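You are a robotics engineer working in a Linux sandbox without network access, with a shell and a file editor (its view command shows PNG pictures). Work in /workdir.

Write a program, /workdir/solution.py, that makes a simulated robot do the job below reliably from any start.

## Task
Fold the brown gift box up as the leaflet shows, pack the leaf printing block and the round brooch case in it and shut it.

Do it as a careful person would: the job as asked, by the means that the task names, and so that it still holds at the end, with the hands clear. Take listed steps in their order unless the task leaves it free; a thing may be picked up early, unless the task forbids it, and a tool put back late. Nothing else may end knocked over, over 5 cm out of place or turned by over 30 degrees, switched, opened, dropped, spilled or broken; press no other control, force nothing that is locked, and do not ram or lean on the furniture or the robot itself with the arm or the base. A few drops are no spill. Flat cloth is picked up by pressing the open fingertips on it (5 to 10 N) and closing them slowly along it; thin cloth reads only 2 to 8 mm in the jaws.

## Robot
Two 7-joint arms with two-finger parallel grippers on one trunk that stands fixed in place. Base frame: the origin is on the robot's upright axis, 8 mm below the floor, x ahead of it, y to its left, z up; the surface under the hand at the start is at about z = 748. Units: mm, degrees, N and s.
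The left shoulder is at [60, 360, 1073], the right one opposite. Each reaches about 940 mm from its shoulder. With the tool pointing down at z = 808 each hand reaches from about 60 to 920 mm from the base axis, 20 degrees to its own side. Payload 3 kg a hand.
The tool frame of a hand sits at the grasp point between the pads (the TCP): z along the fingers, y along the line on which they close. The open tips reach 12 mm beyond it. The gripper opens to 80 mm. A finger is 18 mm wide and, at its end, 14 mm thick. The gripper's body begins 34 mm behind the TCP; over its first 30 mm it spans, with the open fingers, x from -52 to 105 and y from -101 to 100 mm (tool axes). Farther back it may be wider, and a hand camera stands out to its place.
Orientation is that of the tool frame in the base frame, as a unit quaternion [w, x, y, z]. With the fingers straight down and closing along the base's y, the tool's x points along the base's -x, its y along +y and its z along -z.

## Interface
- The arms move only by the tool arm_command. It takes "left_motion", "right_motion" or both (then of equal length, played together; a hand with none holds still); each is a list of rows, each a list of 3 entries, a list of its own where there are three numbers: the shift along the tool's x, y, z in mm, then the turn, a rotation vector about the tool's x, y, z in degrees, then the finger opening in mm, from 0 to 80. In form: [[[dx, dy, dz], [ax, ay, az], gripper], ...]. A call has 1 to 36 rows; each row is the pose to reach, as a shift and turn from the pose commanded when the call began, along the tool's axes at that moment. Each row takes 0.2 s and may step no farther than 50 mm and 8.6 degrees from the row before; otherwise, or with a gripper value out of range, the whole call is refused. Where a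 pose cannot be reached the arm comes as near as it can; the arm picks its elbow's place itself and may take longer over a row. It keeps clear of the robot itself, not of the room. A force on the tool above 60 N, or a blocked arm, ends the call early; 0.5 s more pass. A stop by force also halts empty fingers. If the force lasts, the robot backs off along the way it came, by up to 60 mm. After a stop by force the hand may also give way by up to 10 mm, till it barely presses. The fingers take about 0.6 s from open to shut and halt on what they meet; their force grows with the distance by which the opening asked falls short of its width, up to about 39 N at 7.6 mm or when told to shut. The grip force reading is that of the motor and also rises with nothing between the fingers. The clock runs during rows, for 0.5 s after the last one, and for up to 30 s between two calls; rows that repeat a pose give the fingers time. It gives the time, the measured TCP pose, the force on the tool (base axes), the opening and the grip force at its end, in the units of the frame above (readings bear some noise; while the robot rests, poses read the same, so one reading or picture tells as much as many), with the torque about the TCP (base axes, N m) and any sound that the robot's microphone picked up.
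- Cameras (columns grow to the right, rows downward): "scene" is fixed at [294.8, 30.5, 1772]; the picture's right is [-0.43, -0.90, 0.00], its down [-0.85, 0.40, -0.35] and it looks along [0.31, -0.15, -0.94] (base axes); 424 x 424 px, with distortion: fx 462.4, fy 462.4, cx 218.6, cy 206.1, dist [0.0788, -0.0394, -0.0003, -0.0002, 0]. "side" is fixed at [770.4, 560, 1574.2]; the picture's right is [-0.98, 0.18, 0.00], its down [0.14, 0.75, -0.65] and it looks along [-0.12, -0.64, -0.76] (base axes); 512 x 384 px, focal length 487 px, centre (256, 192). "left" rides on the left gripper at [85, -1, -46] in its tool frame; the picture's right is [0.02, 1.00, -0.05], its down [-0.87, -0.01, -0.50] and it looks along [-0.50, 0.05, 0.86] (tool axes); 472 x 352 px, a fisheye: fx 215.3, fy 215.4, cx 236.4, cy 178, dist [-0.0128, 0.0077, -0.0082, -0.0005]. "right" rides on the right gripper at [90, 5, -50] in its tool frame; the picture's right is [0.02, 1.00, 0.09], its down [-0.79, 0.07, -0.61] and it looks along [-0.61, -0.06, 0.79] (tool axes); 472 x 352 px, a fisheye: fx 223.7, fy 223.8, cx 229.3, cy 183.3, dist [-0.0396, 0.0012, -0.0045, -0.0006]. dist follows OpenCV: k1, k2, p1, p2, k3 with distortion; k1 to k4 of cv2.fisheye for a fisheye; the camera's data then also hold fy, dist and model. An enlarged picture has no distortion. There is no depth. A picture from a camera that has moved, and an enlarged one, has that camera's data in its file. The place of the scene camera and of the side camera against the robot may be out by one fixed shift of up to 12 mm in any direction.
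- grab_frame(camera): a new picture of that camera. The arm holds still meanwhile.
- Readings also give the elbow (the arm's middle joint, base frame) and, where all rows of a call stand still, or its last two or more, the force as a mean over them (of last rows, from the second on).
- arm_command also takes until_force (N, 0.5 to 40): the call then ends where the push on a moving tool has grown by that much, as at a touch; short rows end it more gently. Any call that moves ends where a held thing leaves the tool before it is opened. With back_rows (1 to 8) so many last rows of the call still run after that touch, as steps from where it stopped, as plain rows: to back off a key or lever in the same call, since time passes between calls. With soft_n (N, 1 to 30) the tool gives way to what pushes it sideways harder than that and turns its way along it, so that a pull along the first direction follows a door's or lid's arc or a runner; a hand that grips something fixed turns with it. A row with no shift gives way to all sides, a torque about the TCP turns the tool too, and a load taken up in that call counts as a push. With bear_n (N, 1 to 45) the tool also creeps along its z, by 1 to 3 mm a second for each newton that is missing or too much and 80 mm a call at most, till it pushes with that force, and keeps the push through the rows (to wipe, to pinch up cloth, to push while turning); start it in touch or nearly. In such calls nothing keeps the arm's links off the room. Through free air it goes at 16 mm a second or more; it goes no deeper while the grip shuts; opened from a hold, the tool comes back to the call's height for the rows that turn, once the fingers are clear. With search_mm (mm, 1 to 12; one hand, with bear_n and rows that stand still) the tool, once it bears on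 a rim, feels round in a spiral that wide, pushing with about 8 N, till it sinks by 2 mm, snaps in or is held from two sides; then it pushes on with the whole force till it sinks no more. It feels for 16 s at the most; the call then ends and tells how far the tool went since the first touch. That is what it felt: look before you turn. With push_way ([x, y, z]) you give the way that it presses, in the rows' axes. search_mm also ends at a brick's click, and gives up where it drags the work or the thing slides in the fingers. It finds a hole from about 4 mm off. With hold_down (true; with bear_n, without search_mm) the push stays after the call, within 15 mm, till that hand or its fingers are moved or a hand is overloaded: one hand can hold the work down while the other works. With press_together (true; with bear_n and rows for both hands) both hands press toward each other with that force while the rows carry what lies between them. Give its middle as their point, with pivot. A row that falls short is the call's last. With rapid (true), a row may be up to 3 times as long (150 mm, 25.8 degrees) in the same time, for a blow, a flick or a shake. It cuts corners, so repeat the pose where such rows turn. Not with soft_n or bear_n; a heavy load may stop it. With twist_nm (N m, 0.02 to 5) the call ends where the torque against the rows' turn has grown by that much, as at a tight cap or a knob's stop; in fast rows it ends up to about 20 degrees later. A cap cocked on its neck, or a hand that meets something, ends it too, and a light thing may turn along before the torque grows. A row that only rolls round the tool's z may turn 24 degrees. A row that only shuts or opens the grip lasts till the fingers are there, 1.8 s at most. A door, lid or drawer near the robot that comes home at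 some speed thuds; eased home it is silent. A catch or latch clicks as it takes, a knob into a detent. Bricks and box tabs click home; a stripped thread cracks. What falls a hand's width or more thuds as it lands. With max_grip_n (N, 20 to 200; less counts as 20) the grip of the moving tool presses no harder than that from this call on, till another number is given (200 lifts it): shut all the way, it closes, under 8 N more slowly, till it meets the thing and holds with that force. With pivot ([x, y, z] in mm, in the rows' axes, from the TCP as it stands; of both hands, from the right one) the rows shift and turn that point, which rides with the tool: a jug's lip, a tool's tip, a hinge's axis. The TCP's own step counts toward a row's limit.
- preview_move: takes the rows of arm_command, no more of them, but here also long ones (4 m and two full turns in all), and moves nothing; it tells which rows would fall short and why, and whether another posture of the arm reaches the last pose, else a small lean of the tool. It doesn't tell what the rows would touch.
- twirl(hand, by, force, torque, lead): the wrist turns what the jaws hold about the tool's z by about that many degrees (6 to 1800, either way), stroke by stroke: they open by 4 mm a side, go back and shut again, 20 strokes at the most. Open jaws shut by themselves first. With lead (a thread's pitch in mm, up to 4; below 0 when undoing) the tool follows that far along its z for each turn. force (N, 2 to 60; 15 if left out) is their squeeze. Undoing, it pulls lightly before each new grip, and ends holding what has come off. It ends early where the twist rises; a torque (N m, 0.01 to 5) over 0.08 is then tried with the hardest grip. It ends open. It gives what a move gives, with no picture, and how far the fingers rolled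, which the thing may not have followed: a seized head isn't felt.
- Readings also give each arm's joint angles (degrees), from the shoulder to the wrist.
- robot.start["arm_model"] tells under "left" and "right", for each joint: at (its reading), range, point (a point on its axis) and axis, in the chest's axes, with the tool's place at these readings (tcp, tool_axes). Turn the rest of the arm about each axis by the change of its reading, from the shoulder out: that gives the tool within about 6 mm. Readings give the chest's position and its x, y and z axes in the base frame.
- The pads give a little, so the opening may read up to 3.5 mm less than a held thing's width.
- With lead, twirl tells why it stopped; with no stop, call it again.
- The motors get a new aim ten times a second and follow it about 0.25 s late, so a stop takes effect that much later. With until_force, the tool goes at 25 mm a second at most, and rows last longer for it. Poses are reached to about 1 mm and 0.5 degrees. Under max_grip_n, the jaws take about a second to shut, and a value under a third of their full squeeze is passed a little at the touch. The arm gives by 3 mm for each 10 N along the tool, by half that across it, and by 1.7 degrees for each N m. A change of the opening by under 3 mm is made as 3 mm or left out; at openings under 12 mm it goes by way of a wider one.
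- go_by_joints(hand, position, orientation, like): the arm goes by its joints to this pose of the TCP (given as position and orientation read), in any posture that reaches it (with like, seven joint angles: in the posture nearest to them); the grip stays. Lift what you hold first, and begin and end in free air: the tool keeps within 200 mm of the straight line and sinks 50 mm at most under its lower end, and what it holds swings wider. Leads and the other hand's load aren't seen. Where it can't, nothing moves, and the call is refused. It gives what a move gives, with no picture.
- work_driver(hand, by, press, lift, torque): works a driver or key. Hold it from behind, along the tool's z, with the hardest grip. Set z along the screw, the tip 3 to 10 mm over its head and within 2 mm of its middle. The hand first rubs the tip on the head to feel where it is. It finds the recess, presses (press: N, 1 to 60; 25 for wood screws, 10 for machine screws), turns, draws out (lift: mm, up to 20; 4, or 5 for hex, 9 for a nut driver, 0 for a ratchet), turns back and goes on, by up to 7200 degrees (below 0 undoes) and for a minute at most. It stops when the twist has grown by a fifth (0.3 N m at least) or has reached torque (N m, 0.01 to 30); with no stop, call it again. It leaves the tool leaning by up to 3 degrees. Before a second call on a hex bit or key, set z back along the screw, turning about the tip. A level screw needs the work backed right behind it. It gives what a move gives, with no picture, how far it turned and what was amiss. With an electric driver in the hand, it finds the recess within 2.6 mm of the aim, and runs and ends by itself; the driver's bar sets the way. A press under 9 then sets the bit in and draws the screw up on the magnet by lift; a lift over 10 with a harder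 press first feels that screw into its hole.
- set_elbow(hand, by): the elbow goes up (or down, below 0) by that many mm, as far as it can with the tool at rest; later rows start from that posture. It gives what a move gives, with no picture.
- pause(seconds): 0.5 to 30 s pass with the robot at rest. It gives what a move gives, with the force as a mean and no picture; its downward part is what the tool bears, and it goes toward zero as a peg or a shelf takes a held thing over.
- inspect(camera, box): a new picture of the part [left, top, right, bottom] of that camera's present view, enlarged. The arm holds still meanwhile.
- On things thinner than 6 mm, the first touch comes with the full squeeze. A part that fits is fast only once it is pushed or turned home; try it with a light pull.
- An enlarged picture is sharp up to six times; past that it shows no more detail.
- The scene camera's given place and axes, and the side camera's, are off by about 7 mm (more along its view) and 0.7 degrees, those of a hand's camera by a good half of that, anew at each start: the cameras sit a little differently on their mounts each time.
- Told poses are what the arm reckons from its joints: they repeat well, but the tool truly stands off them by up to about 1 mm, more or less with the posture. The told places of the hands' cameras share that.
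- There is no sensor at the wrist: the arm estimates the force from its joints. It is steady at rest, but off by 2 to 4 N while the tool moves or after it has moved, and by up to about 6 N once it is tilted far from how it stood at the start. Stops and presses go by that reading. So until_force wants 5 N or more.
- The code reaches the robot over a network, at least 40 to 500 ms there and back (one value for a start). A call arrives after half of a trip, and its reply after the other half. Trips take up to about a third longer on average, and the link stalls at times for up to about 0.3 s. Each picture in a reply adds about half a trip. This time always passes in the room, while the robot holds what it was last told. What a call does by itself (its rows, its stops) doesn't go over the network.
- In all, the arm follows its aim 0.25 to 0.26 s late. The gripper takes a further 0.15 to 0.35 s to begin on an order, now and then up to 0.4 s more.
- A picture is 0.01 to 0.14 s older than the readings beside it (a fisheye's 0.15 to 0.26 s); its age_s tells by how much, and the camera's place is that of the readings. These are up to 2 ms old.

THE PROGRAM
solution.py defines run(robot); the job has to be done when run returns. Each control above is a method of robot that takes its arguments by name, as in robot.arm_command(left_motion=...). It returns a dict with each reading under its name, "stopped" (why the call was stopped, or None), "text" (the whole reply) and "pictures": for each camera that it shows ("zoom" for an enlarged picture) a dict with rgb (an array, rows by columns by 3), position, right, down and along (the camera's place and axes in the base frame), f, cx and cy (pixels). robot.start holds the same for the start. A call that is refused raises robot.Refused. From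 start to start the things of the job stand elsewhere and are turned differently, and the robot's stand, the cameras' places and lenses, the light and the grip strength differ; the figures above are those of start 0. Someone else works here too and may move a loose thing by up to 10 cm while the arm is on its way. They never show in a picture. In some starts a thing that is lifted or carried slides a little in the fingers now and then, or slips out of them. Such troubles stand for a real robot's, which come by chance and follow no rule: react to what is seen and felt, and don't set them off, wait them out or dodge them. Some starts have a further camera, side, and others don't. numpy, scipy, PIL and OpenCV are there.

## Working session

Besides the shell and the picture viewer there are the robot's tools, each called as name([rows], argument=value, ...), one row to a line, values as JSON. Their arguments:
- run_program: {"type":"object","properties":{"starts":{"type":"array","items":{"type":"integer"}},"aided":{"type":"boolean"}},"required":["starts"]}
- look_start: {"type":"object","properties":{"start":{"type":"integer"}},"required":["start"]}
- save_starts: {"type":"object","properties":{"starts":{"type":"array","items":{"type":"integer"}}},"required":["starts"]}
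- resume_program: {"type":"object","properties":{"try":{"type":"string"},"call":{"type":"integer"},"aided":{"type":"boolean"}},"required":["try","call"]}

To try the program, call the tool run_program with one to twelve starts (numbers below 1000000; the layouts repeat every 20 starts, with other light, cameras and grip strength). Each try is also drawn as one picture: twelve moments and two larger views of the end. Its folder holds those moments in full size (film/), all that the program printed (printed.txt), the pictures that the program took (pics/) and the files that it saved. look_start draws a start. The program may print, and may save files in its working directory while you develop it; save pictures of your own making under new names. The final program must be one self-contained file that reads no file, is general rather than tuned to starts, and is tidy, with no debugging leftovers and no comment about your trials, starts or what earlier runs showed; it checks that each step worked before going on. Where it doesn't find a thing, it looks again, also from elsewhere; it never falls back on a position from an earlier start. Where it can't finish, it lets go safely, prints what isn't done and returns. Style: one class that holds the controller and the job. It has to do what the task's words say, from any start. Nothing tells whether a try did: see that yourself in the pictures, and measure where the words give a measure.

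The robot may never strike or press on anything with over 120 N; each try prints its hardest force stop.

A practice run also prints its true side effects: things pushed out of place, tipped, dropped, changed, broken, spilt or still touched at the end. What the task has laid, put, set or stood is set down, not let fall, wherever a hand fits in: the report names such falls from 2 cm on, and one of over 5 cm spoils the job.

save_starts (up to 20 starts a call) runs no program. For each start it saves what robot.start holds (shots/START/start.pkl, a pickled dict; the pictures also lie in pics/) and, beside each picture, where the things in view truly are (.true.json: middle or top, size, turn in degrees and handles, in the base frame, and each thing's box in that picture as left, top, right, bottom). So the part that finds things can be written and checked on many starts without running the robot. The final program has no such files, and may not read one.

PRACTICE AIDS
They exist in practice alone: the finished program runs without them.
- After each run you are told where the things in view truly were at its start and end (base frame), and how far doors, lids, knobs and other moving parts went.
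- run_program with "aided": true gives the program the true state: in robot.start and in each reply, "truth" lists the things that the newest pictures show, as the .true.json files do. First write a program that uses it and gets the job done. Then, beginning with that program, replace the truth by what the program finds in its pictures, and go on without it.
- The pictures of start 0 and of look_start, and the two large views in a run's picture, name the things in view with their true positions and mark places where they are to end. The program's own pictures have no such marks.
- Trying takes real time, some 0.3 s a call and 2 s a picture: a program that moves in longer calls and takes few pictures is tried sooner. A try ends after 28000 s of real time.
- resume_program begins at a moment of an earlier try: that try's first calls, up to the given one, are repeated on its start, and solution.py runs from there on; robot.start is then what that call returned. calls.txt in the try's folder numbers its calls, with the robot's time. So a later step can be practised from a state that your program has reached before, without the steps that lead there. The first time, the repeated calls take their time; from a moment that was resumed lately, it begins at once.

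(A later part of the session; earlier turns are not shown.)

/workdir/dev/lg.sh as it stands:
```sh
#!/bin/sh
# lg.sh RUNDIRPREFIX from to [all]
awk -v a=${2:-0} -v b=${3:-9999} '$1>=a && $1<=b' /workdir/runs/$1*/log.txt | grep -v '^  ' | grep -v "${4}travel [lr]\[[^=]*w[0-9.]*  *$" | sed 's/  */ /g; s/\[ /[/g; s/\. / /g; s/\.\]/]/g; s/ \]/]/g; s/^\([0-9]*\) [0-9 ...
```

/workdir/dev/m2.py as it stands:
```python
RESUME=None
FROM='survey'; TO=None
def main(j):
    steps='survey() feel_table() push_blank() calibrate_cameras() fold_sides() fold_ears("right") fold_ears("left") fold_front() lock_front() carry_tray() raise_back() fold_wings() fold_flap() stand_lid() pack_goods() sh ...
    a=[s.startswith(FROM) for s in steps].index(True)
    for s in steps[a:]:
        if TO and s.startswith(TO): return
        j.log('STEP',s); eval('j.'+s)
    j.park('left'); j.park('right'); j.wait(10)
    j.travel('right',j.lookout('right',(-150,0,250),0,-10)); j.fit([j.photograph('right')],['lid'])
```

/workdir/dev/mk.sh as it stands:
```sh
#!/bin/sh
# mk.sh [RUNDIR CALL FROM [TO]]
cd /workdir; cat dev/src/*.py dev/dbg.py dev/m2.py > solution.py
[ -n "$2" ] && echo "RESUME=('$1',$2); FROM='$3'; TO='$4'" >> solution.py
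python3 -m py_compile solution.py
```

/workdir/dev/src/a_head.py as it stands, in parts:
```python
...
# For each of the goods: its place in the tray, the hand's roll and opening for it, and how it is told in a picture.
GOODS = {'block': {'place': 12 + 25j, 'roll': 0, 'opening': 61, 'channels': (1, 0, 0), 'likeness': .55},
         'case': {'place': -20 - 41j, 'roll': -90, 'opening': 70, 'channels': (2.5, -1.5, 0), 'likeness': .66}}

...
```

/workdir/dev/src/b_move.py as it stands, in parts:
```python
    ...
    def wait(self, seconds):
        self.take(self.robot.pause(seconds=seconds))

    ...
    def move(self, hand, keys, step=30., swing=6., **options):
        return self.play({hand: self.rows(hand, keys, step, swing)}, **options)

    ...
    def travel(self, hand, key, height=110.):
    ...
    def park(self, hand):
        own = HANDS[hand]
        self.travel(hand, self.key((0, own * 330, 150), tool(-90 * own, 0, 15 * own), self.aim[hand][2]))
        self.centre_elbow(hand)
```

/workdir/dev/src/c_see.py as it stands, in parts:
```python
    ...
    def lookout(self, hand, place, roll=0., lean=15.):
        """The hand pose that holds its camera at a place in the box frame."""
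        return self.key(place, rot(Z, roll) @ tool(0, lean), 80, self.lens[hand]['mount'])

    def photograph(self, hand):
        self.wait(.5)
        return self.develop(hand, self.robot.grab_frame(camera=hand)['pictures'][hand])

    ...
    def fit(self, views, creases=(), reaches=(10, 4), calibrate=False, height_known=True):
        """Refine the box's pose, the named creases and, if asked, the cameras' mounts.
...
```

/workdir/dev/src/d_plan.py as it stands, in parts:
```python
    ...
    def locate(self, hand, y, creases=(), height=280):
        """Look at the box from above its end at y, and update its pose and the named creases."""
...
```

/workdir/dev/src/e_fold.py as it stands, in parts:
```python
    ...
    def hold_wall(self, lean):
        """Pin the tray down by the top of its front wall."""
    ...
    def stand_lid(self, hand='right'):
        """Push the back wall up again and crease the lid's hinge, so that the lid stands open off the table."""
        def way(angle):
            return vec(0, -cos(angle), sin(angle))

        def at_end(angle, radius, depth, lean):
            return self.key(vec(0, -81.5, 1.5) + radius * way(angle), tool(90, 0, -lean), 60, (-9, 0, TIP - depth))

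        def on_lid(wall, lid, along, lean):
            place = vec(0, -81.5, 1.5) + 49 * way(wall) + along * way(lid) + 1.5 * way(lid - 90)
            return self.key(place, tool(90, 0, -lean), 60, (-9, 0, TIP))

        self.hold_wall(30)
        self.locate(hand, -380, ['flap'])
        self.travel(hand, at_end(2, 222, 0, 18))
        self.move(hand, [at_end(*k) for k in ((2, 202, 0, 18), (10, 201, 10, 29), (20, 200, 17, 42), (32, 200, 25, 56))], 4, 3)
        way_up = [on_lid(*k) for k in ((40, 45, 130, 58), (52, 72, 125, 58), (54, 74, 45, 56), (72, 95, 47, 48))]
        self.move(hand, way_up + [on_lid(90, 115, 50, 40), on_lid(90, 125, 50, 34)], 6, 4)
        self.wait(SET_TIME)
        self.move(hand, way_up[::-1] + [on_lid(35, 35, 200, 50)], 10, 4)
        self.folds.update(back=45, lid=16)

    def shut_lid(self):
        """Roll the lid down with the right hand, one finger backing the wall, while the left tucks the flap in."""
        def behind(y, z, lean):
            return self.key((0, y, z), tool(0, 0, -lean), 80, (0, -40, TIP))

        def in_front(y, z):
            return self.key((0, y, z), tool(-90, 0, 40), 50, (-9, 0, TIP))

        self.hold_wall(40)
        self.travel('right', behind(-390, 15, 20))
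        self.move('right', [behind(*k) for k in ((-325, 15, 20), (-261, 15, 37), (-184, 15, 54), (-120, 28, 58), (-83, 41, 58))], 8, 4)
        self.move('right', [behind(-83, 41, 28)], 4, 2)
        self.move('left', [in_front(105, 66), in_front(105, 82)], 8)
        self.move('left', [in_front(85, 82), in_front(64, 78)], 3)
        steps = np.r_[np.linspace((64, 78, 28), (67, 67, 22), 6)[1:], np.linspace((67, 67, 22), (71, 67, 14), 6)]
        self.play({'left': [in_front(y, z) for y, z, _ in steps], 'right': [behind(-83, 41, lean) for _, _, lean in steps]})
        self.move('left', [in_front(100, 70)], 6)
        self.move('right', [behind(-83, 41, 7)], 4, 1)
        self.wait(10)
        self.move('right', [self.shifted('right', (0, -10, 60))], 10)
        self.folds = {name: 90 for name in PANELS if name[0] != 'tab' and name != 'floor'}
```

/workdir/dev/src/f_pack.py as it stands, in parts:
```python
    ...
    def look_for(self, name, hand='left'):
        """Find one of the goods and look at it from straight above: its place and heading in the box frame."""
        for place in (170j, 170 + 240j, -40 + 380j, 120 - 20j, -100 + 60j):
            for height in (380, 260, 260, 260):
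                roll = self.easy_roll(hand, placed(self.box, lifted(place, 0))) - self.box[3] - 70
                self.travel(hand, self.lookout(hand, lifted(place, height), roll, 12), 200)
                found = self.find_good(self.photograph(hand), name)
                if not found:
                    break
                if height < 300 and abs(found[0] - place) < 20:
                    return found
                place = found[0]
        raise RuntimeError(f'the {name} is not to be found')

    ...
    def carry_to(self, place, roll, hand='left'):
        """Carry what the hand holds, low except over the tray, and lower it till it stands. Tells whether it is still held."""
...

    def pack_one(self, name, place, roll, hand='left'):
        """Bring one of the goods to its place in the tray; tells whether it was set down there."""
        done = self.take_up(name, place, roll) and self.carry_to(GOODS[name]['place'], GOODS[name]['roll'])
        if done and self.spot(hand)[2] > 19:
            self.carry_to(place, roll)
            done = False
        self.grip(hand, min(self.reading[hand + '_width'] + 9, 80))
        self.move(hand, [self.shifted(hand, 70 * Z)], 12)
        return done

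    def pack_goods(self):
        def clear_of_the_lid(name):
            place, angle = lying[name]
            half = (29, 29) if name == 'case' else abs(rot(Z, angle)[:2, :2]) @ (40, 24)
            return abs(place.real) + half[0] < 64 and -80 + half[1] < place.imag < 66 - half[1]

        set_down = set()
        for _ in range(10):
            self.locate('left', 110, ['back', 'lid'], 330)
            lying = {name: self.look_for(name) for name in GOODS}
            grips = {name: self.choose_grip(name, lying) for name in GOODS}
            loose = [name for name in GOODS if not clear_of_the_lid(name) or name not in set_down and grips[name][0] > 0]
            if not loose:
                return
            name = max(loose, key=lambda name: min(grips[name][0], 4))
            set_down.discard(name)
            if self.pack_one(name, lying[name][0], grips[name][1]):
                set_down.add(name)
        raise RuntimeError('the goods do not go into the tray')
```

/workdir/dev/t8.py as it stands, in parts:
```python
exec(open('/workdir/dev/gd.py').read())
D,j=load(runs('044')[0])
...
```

resume_program(try="044_start35", call=335, aided=true)

```text
start 35: the program ran to its end; ended at 1232 s after 142 calls; force stops 0; side effects: none; picture: runs/046_start35/film.png
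truly, at the start (base frame, mm): brown gift box middle [494.0, 13.0, 746.0], turned -134.0 degrees; leaf printing block middle [563.0, 298.0, 766.0], turned 80.0 degrees; brown gift box inside top [495.0, 12.0, 748.0], turned -134.0 degrees; round brooch case middle [595.0, 192.0, 765.0], turned -64.0 degrees; brown gift box back wall middle [570.0, -62.0, 746.0], turned to -0.0 degrees (shut 90.0, open 0.0); brown gift box right back ear middle [499.0, -133.0, 746.0], turned to 0.0 degrees (shut 90.0, open 0.0); brown gift box lid middle [642.0, -132.0, 746.0], turned to 0.0 degrees (shut 90.0, open 0.0); brown gift box right lid wing middle [580.0, -199.0, 746.0], turned to 0.0 degrees (shut 90.0, open 0.0); brown gift box right side middle [423.0, -59.0, 746.0], turned to -0.0 degrees (shut 90.0, open 0.0); brown gift box left back ear middle [640.0, 11.0, 746.0], turned to 0.0 degrees (shut 90.0, open 0.0); brown gift box left lid wing middle [708.0, -70.0, 746.0], turned to 0.0 degrees (shut 90.0, open 0.0); brown gift box left side middle [565.0, 85.0, 746.0], turned to -0.0 degrees (shut 90.0, open 0.0); goods board middle [572.0, 255.0, 751.0], turned 30.0 degrees; brown gift box lid flap middle [711.0, -200.0, 746.0], turned to 0.0 degrees (shut 90.0, open 0.0); brown gift box front wall middle [418.0, 87.0, 746.0], turned to -0.0 degrees (shut 90.0, open 0.0); brown gift box right front ear middle [346.0, 16.0, 746.0], turned to -0.0 degrees (shut 90.0, open 0.0)
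truly, at the end (base frame, mm): brown gift box middle [483.0, -18.0, 746.0], turned -177.0 degrees; leaf printing block middle [493.0, 6.0, 757.0], turned -176.0 degrees; brown gift box inside top [484.0, -19.0, 748.0], turned -177.0 degrees; round brooch case middle [467.0, -63.0, 756.0], turned -77.0 degrees; brown gift box lid middle [484.0, -25.0, 794.0], turned to 93.2 degrees (shut 90.0, open 0.0); brown gift box right lid wing middle [411.0, -26.0, 775.0], turned to 88.8 degrees (shut 90.0, open 0.0); brown gift box right side middle [407.0, -22.0, 771.0], turned to 89.6 degrees (shut 90.0, open 0.0); brown gift box wall top middle [479.0, 61.0, 795.0], turned to 92.6 degrees (shut 90.0, open 0.0); goods board middle [572.0, 255.0, 751.0], turned 30.0 degrees; brown gift box right back ear middle [438.0, -99.0, 771.0], turned to 89.4 degrees (shut 90.0, open 0.0); brown gift box lid flap middle [480.0, 52.0, 773.0], turned to 86.4 degrees (shut 90.0, open 0.0); brown gift box back wall middle [488.0, -100.0, 771.0], turned to 87.5 degrees (shut 90.0, open 0.0); brown gift box inner wall middle [480.0, 57.0, 771.0], turned to 86.5 degrees (shut 90.0, open 0.0); brown gift box front wall middle [479.0, 64.0, 771.0], turned to 89.4 degrees (shut 90.0, open 0.0); brown gift box left lid wing middle [555.0, -18.0, 776.0], turned to 90.9 degrees (shut 90.0, open 0.0); brown gift box left back ear middle [537.0, -94.0, 771.0], turned to 89.4 degrees (shut 90.0, open 0.0)
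truly, parts that move: brown gift box back wall turns from 90 (shut) to 0 (open) degrees: -0 at the start, -1.3 to 90.5 on the way, 87.5 at the end; brown gift box right back ear turns from 90 (shut) to 0 (open) degrees: 0 at the start, 0 to 90.1 on the way, 89.4 at the end; brown gift box lid turns from 90 (shut) to 0 (open) degrees: 0 at the start, 0 to 93.2 on the way, 93.2 at the end; brown gift box right lid wing turns from 90 (shut) to 0 (open) degrees: 0 at the start, 0 to 148.7 on the way, 88.8 at the end; brown gift box right side turns from 90 (shut) to 0 (open) degrees: -0 at the start, -0 to 89.7 on the way, 89.6 at the end; brown gift box left back ear turns from 90 (shut) to 0 (open) degrees: 0 at the start, 0 to 90.1 on the way, 89.4 at the end; brown gift box left lid wing turns from 90 (shut) to 0 (open) degrees: 0 at the start, 0 to 152.3 on the way, 90.9 at the end; brown gift box left side turns from 90 (shut) to 0 (open) degrees: -0 at the start, -0 to 89.7 on the way, 89.6 at the end
```

```bash
cd /workdir && C=130 dev/lg.sh 045 336 500
```

```text
awk: fatal: cannot open file `/workdir/runs/045*/log.txt' for reading: No such file or directory
```

```bash
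cd /workdir && C=130 dev/lg.sh 046 336 500; ls runs/046_start35/film
```

```text
336 wait Ls=90 Rs=90 Lbe=88 Rbe=86 fw=89 wt=93 iw=86 bw=2 Lw=91 Rw=89 fl=65 err[1 -1.3 -0.7 -0.3] tilt2
336 STEP stand_lid() 
337 travel l[-0.4 82.1 57.2] F[1 0 1] w50.1 elb102 Rfe=90 bw=4 err[5.8 -8.5 -0.7 -0.3] tilt0
338 hold_wall l[1.3 81.1 56.3] F[-4 1 42] w50.1 elb103 err[4.6 -7.9 -0.7 -0.1]
342 FIT [489 -19 5] 0.64 141 err[0.2 6.4 -0.7 1]
343 travel r[0.1 -311.9 6.5] F[0 2 1] w60 lid=3
344 stand_lid r[0.1 -235.5 85.6] F[0 -2 0] w60 Rfe=91 fw=91 bw=27 lid=9 err[-1.4 3.8 -0.7 0.7]
345 stand_lid r[0.3 -110.3 84.9] F[0 -4 -0] w60 Rbe=88 bw=73 lid=14
346 stand_lid r[0.3 -62.6 87.5] F[0 -5 0] w60 Lbe=90 Rbe=90 bw=90 lid=38 tilt1
347 wait r[0.5 -62.1 87.2] F[0 -5 1] w60 
348 stand_lid r[0.5 -292 135.9] F[0 1 1] w60 Lbe=88 Rbe=86 lid=19 tilt0
348 STEP pack_goods() 
349 travel l[3.8 67.5 63.2] F[1 -1 1] w50.1 elb101 Rfe=90 fw=89 err[1 5.1 -0.7 0.5]
352 travel l[-2.2 15.1 278.3] F[0 0 1] w80.1 bw=46
355 FIT [487 -25 4] 0.97 43 21 err[-0.6 -1.1 -0.7 -0.2]
358 GOOD block None ((100+317j), -104, 13, 0) 
361 GOOD block ((99+318j), -105) ((100+317j), -104, 13, 0) 
364 GOOD block ((100+315j), -105) ((100+317j), -104, 13, 0) 
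367 GOOD case ((124+209j), 0) ((124+209j), 112, 13, 0) 
370 GOOD case ((123+209j), 0) ((124+209j), 112, 13, 0) 
373 GOOD block ((99+314j), -105) ((100+317j), -104, 13, 0) 
374 take_up l[100.1 315 60.3] F[1 2 1] w60.9 
375 touch l[100.6 316 11.9] F[0 0 1] w60.9 
376 take_up l[99.3 314.2 18.7] F[0 1 -0] w60.9 
377 grip l[99.5 314.3 18.7] F[0 1 -0] w47.7 
378 carry_to l[61.5 243 46] F[1 0 1] w0 row 10 (left hand): HELD 
379 wait l[61.5 243.1 46] F[1 0 1] w0 
380 grip l[61.5 243.1 46] F[1 0 1] w9.9 
381 pack_one l[61.2 242.7 115.9] F[1 1 -2] w9.9 
385 FIT [487 -25 4] 0.99 45 19 err[-0.5 -0.8 -0.7 -0.3]
388 GOOD block ((73+268j), -75) ((73+266j), -73, 13, 0) 
391 GOOD block ((73+265j), -75) ((73+266j), -73, 13, 0) 
394 GOOD case ((124+208j), 0) ((124+208j), 112, 13, 0) 
397 GOOD case ((124+208j), 0) ((124+208j), 112, 13, 0) 
400 GOOD block ((72+265j), -75) ((73+266j), -73, 13, 0) 
401 take_up l[73.6 265.5 59.8] F[-1 0 0] w60.9 
402 touch l[73.5 265 12.2] F[0 0 0] w60.9 
403 take_up l[73.4 265.6 19.2] F[1 0 -0] w60.9 
404 grip l[73.4 265.4 19.1] F[1 0 -1] w47.7 
405 carry_to l[11.4 25 73.6] F[-1 1 -0] w47.7 
406 touch l[12.1 25.1 10.4] F[0 0 2] w47.7 
407 wait l[12.1 25.1 10.4] F[0 0 2] w47.7 
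408 grip l[12.1 25.1 10.4] F[0 0 2] w56.7 err[-0.5 -5.6 -0.7 0.3]
409 pack_one l[11.7 25 81.1] F[0 1 0] w56.7 
413 FIT [487 -20 4] 0.98 44 17 err[-0.7 -0.8 -0.6 -0.1]
416 GOOD block ((10+25j), 0) ((11+24j), 1, 4, 0) 
419 GOOD block ((12+23j), 0) ((11+24j), 1, 4, 0) 
422 GOOD case ((122+204j), 0) ((122+204j), 112, 13, 0) 
425 GOOD case ((122+206j), 0) ((122+204j), 112, 13, 0) 
428 GOOD case ((123+204j), 0) ((122+204j), 112, 13, 0) 
429 take_up l[122 205 60] F[0 0 1] w69.9 
430 touch l[122.5 205.4 12] F[0 0 1] w69.9 
431 take_up l[121.3 205.4 18.5] F[0 0 -0] w69.9 
432 grip l[121.5 205.5 19.4] F[1 1 0] w53.4 
433 carry_to l[-19.9 -40.9 73.8] F[0 0 -1] w53.1 
434 touch l[-19.7 -41.5 12.8] F[0 0 2] w53.1 bw=45
435 wait l[-19.7 -41.6 12.8] F[0 0 2] w53.1 
436 grip l[-19.7 -41.6 12.8] F[1 0 2] w62.1 err[3.9 0.4 -0.6 0.8]
437 pack_one l[-19.9 -41.2 82.9] F[0 0 0] w62.1 
441 FIT [482 -21 3] 0.97 44 18 err[-0.6 -0.5 -0.6 -0.1]
444 GOOD block ((10+26j), 0) ((12+24j), 1, 4, 0) 
447 GOOD block ((12+24j), 0) ((12+24j), 1, 4, 0) 
450 GOOD case ((-18-38j), 0) ((-19-43j), 100, 4, 0) 
453 GOOD case ((-18-42j), 0) ((-19-43j), 100, 4, 0) 
453 STEP shut_lid() 
455 hold_wall l[1 82.2 51.7] F[1 1 30] w49.8 
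457 shut_lid r[-0.2 -76.7 69.8] F[0 -3 3] w79.8 Lbe=90 Rbe=90 bw=90 lid=28
458 shut_lid r[-0.7 -62.2 75.1] F[0 -2 2] w79.8 lid=36 tilt1
459 shut_lid r[-0.1 -47.8 60.4] F[1 -1 4] w80.1 lid=68 tilt0
460 shut_lid l[-0.6 111.9 76.3] F[1 1 0] w50.1 
461 shut_lid l[0.1 71.7 72.7] F[1 4 0] w50.1 fl=107
462 shut_lid l[0.4 78.2 61.5] F[1 1 -0] w50.1 r[-0.1 -44.7 51.2] F[0 -1 2] w80.1 WEAK0 bw=87 lid=86 fl=91 err[-0.8 -2.3 -0.6 0]
463 shut_lid l[0.4 107.2 64.7] F[1 -1 -0] w50.1 
464 shut_lid r[-0.3 -43.3 46.3] F[0 0 4] w80.1 WEAK0 lid=93 fl=86
465 wait r[-0.3 -43.3 46.2] F[0 1 4] w80.1 WEAK0 
466 shut_lid r[-0.5 -53.3 105.6] F[-1 2 -0] w80.1 WEAK0 
472 travel r[-0.2 -330 150] F[0 1 0] w80.1 err[-0.9 -3.4 -0.6 -0.2]
474 wait r[-0.2 -330 150.1] F[0 1 -0] w80.1 
477 FIT[484 -22 3] 0.68 89 err[0.6 -3.9 -0.6 -0.2]
00_563s.png
01_595s.png
02_662s.png
03_698s.png
04_737s.png
05_833s.png
06_878s.png
07_979s.png
08_1032s.png
09_1089s.png
10_1214s.png
11_1232s.png
```

View /workdir/runs/046_start35/film.png

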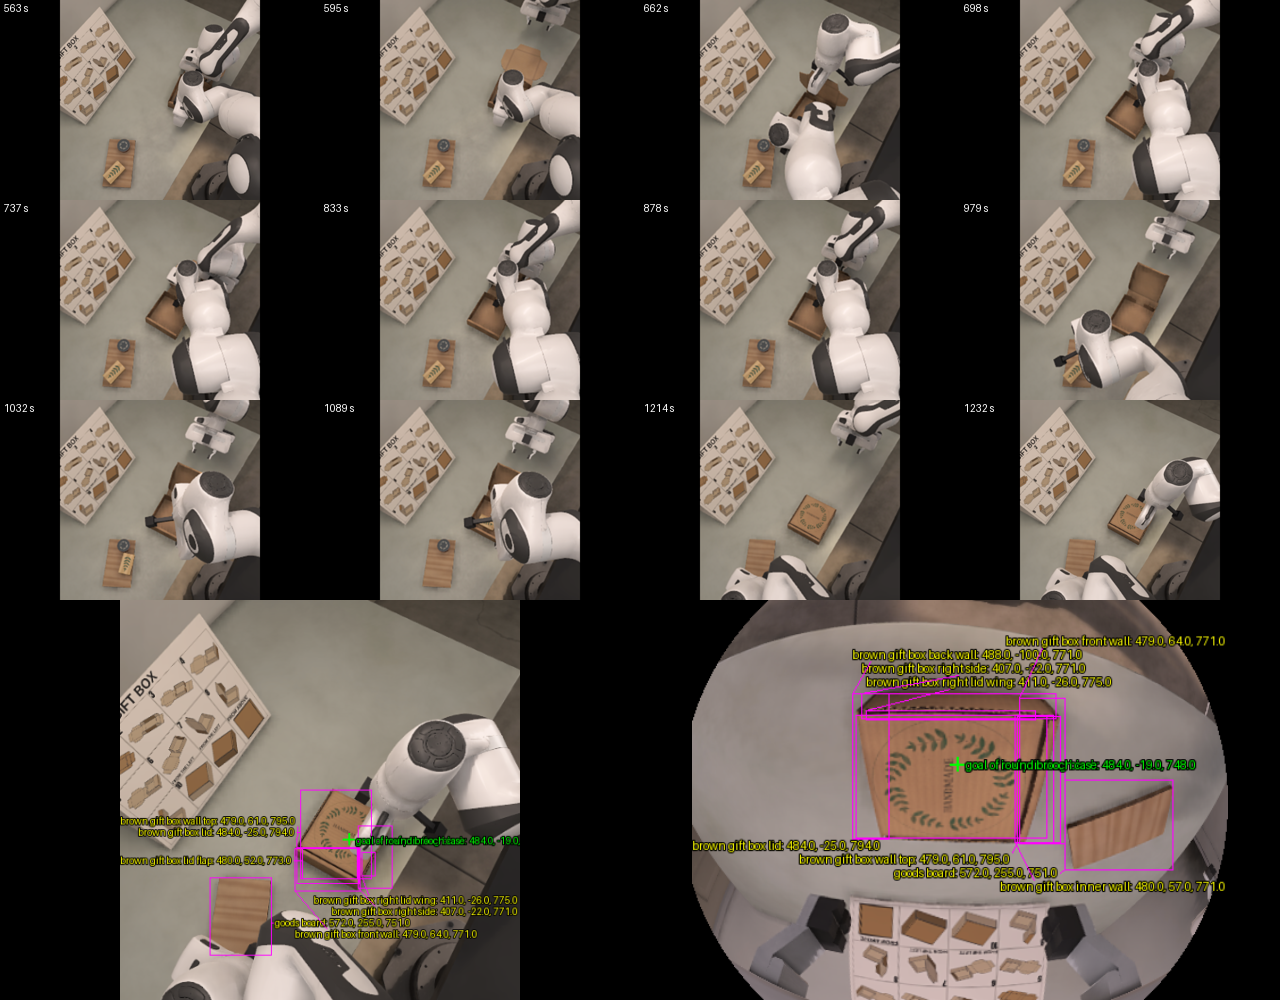

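```bash
cd /workdir && python3 - <<'E'
def sub(p,*pairs):
    p='/workdir/dev/'+p; s=open(p).read()
    for a,b in zip(pairs[::2],pairs[1::2]):
        assert s.count(a)==1,(s.count(a),a); s=s.replace(a,b)
    open(p,'w').write(s)
open('/workdir/dev/ed.py','w').write('''def sub(p,*pairs):
    p='/workdir/dev/'+p; s=open(p).read()
    for a,b in zip(pairs[::2],pairs[1::2]):
        assert s.count(a)==1,(s.count(a),a); s=s.replace(a,b)
    open(p,'w').write(s)
def fn(p,name,text):
    import re
    p='/workdir/dev/'+p; s=open(p).read(); a=s.index('    def '+name+'(')
    m=re.search(r'\\n\\n(    (def |@static|# ---)|$)',s[a:]); b=a+m.start()+1 if m else len(s)
    open(p,'w').write(s[:a]+text+s[b:])
''')
sub('src/a_head.py',"'place': 12 + 25j","'place': 5 + 18j","'place': -20 - 41j","'place': -13 - 42j")
sub('src/f_pack.py',"(170j, 170 + 240j,","(60 + 240j, 180 + 200j,",
"def pack_one(self, name, place, roll, hand","def pack_one(self, name, place, roll, goal, hand",
"self.carry_to(GOODS[name]['place'], GOODS","self.carry_to(goal, GOODS","to its place in the tray","to a goal in the tray",
"""            if self.pack_one(name, lying[name][0], grips[name][1]):""",
"""            beside_case = 15 * (name == 'block' and clear_of_the_lid('case'))
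            if self.pack_one(name, lying[name][0], grips[name][1], GOODS[name]['place'] + beside_case):""",
"half[0] < 64","half[0] < 66","'_width'] + 9, 80)","'_width'] + 8, 80)")
sub('src/e_fold.py',"""        self.hold_wall(30)
        self.locate(hand, -380, ['flap'])""","""        self.hold_wall(30)
        self.folds['back'] = 5
        self.locate(hand, -380, ['back'])""",
"    def shut_lid(self):\n","    def roll_lid(self):\n",
"""        self.move('left', [in_front(105, 66), in_front(105, 82)], 8)
""","""        self.pinning.clear()
        self.move('left', [in_front(105, 66), in_front(105, 82)], 8)
""",
"""name != 'floor'}
""","""name != 'floor'}

    def shut_lid(self):
        for _ in range(3):
            self.roll_lid()
            self.park('right')
            self.wait(5)
            self.locate('left', 130, ['lid', 'back', 'lid'], 330)
            if self.folds['back'] + self.folds['lid'] > 172:
                return self.park('left')
        raise RuntimeError('the lid does not stay shut')
""".replace("['lid', 'back', 'lid']","['back', 'lid']"))
sub('m2.py',"""    j.park('left'); j.park('right'); j.wait(10)
    j.travel('right',j.lookout('right',(-150,0,250),0,-10)); j.fit([j.photograph('right')],['lid'])
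""","""    print('DONE')
""")
E
dev/mk.sh
```

```text
(no output)
```

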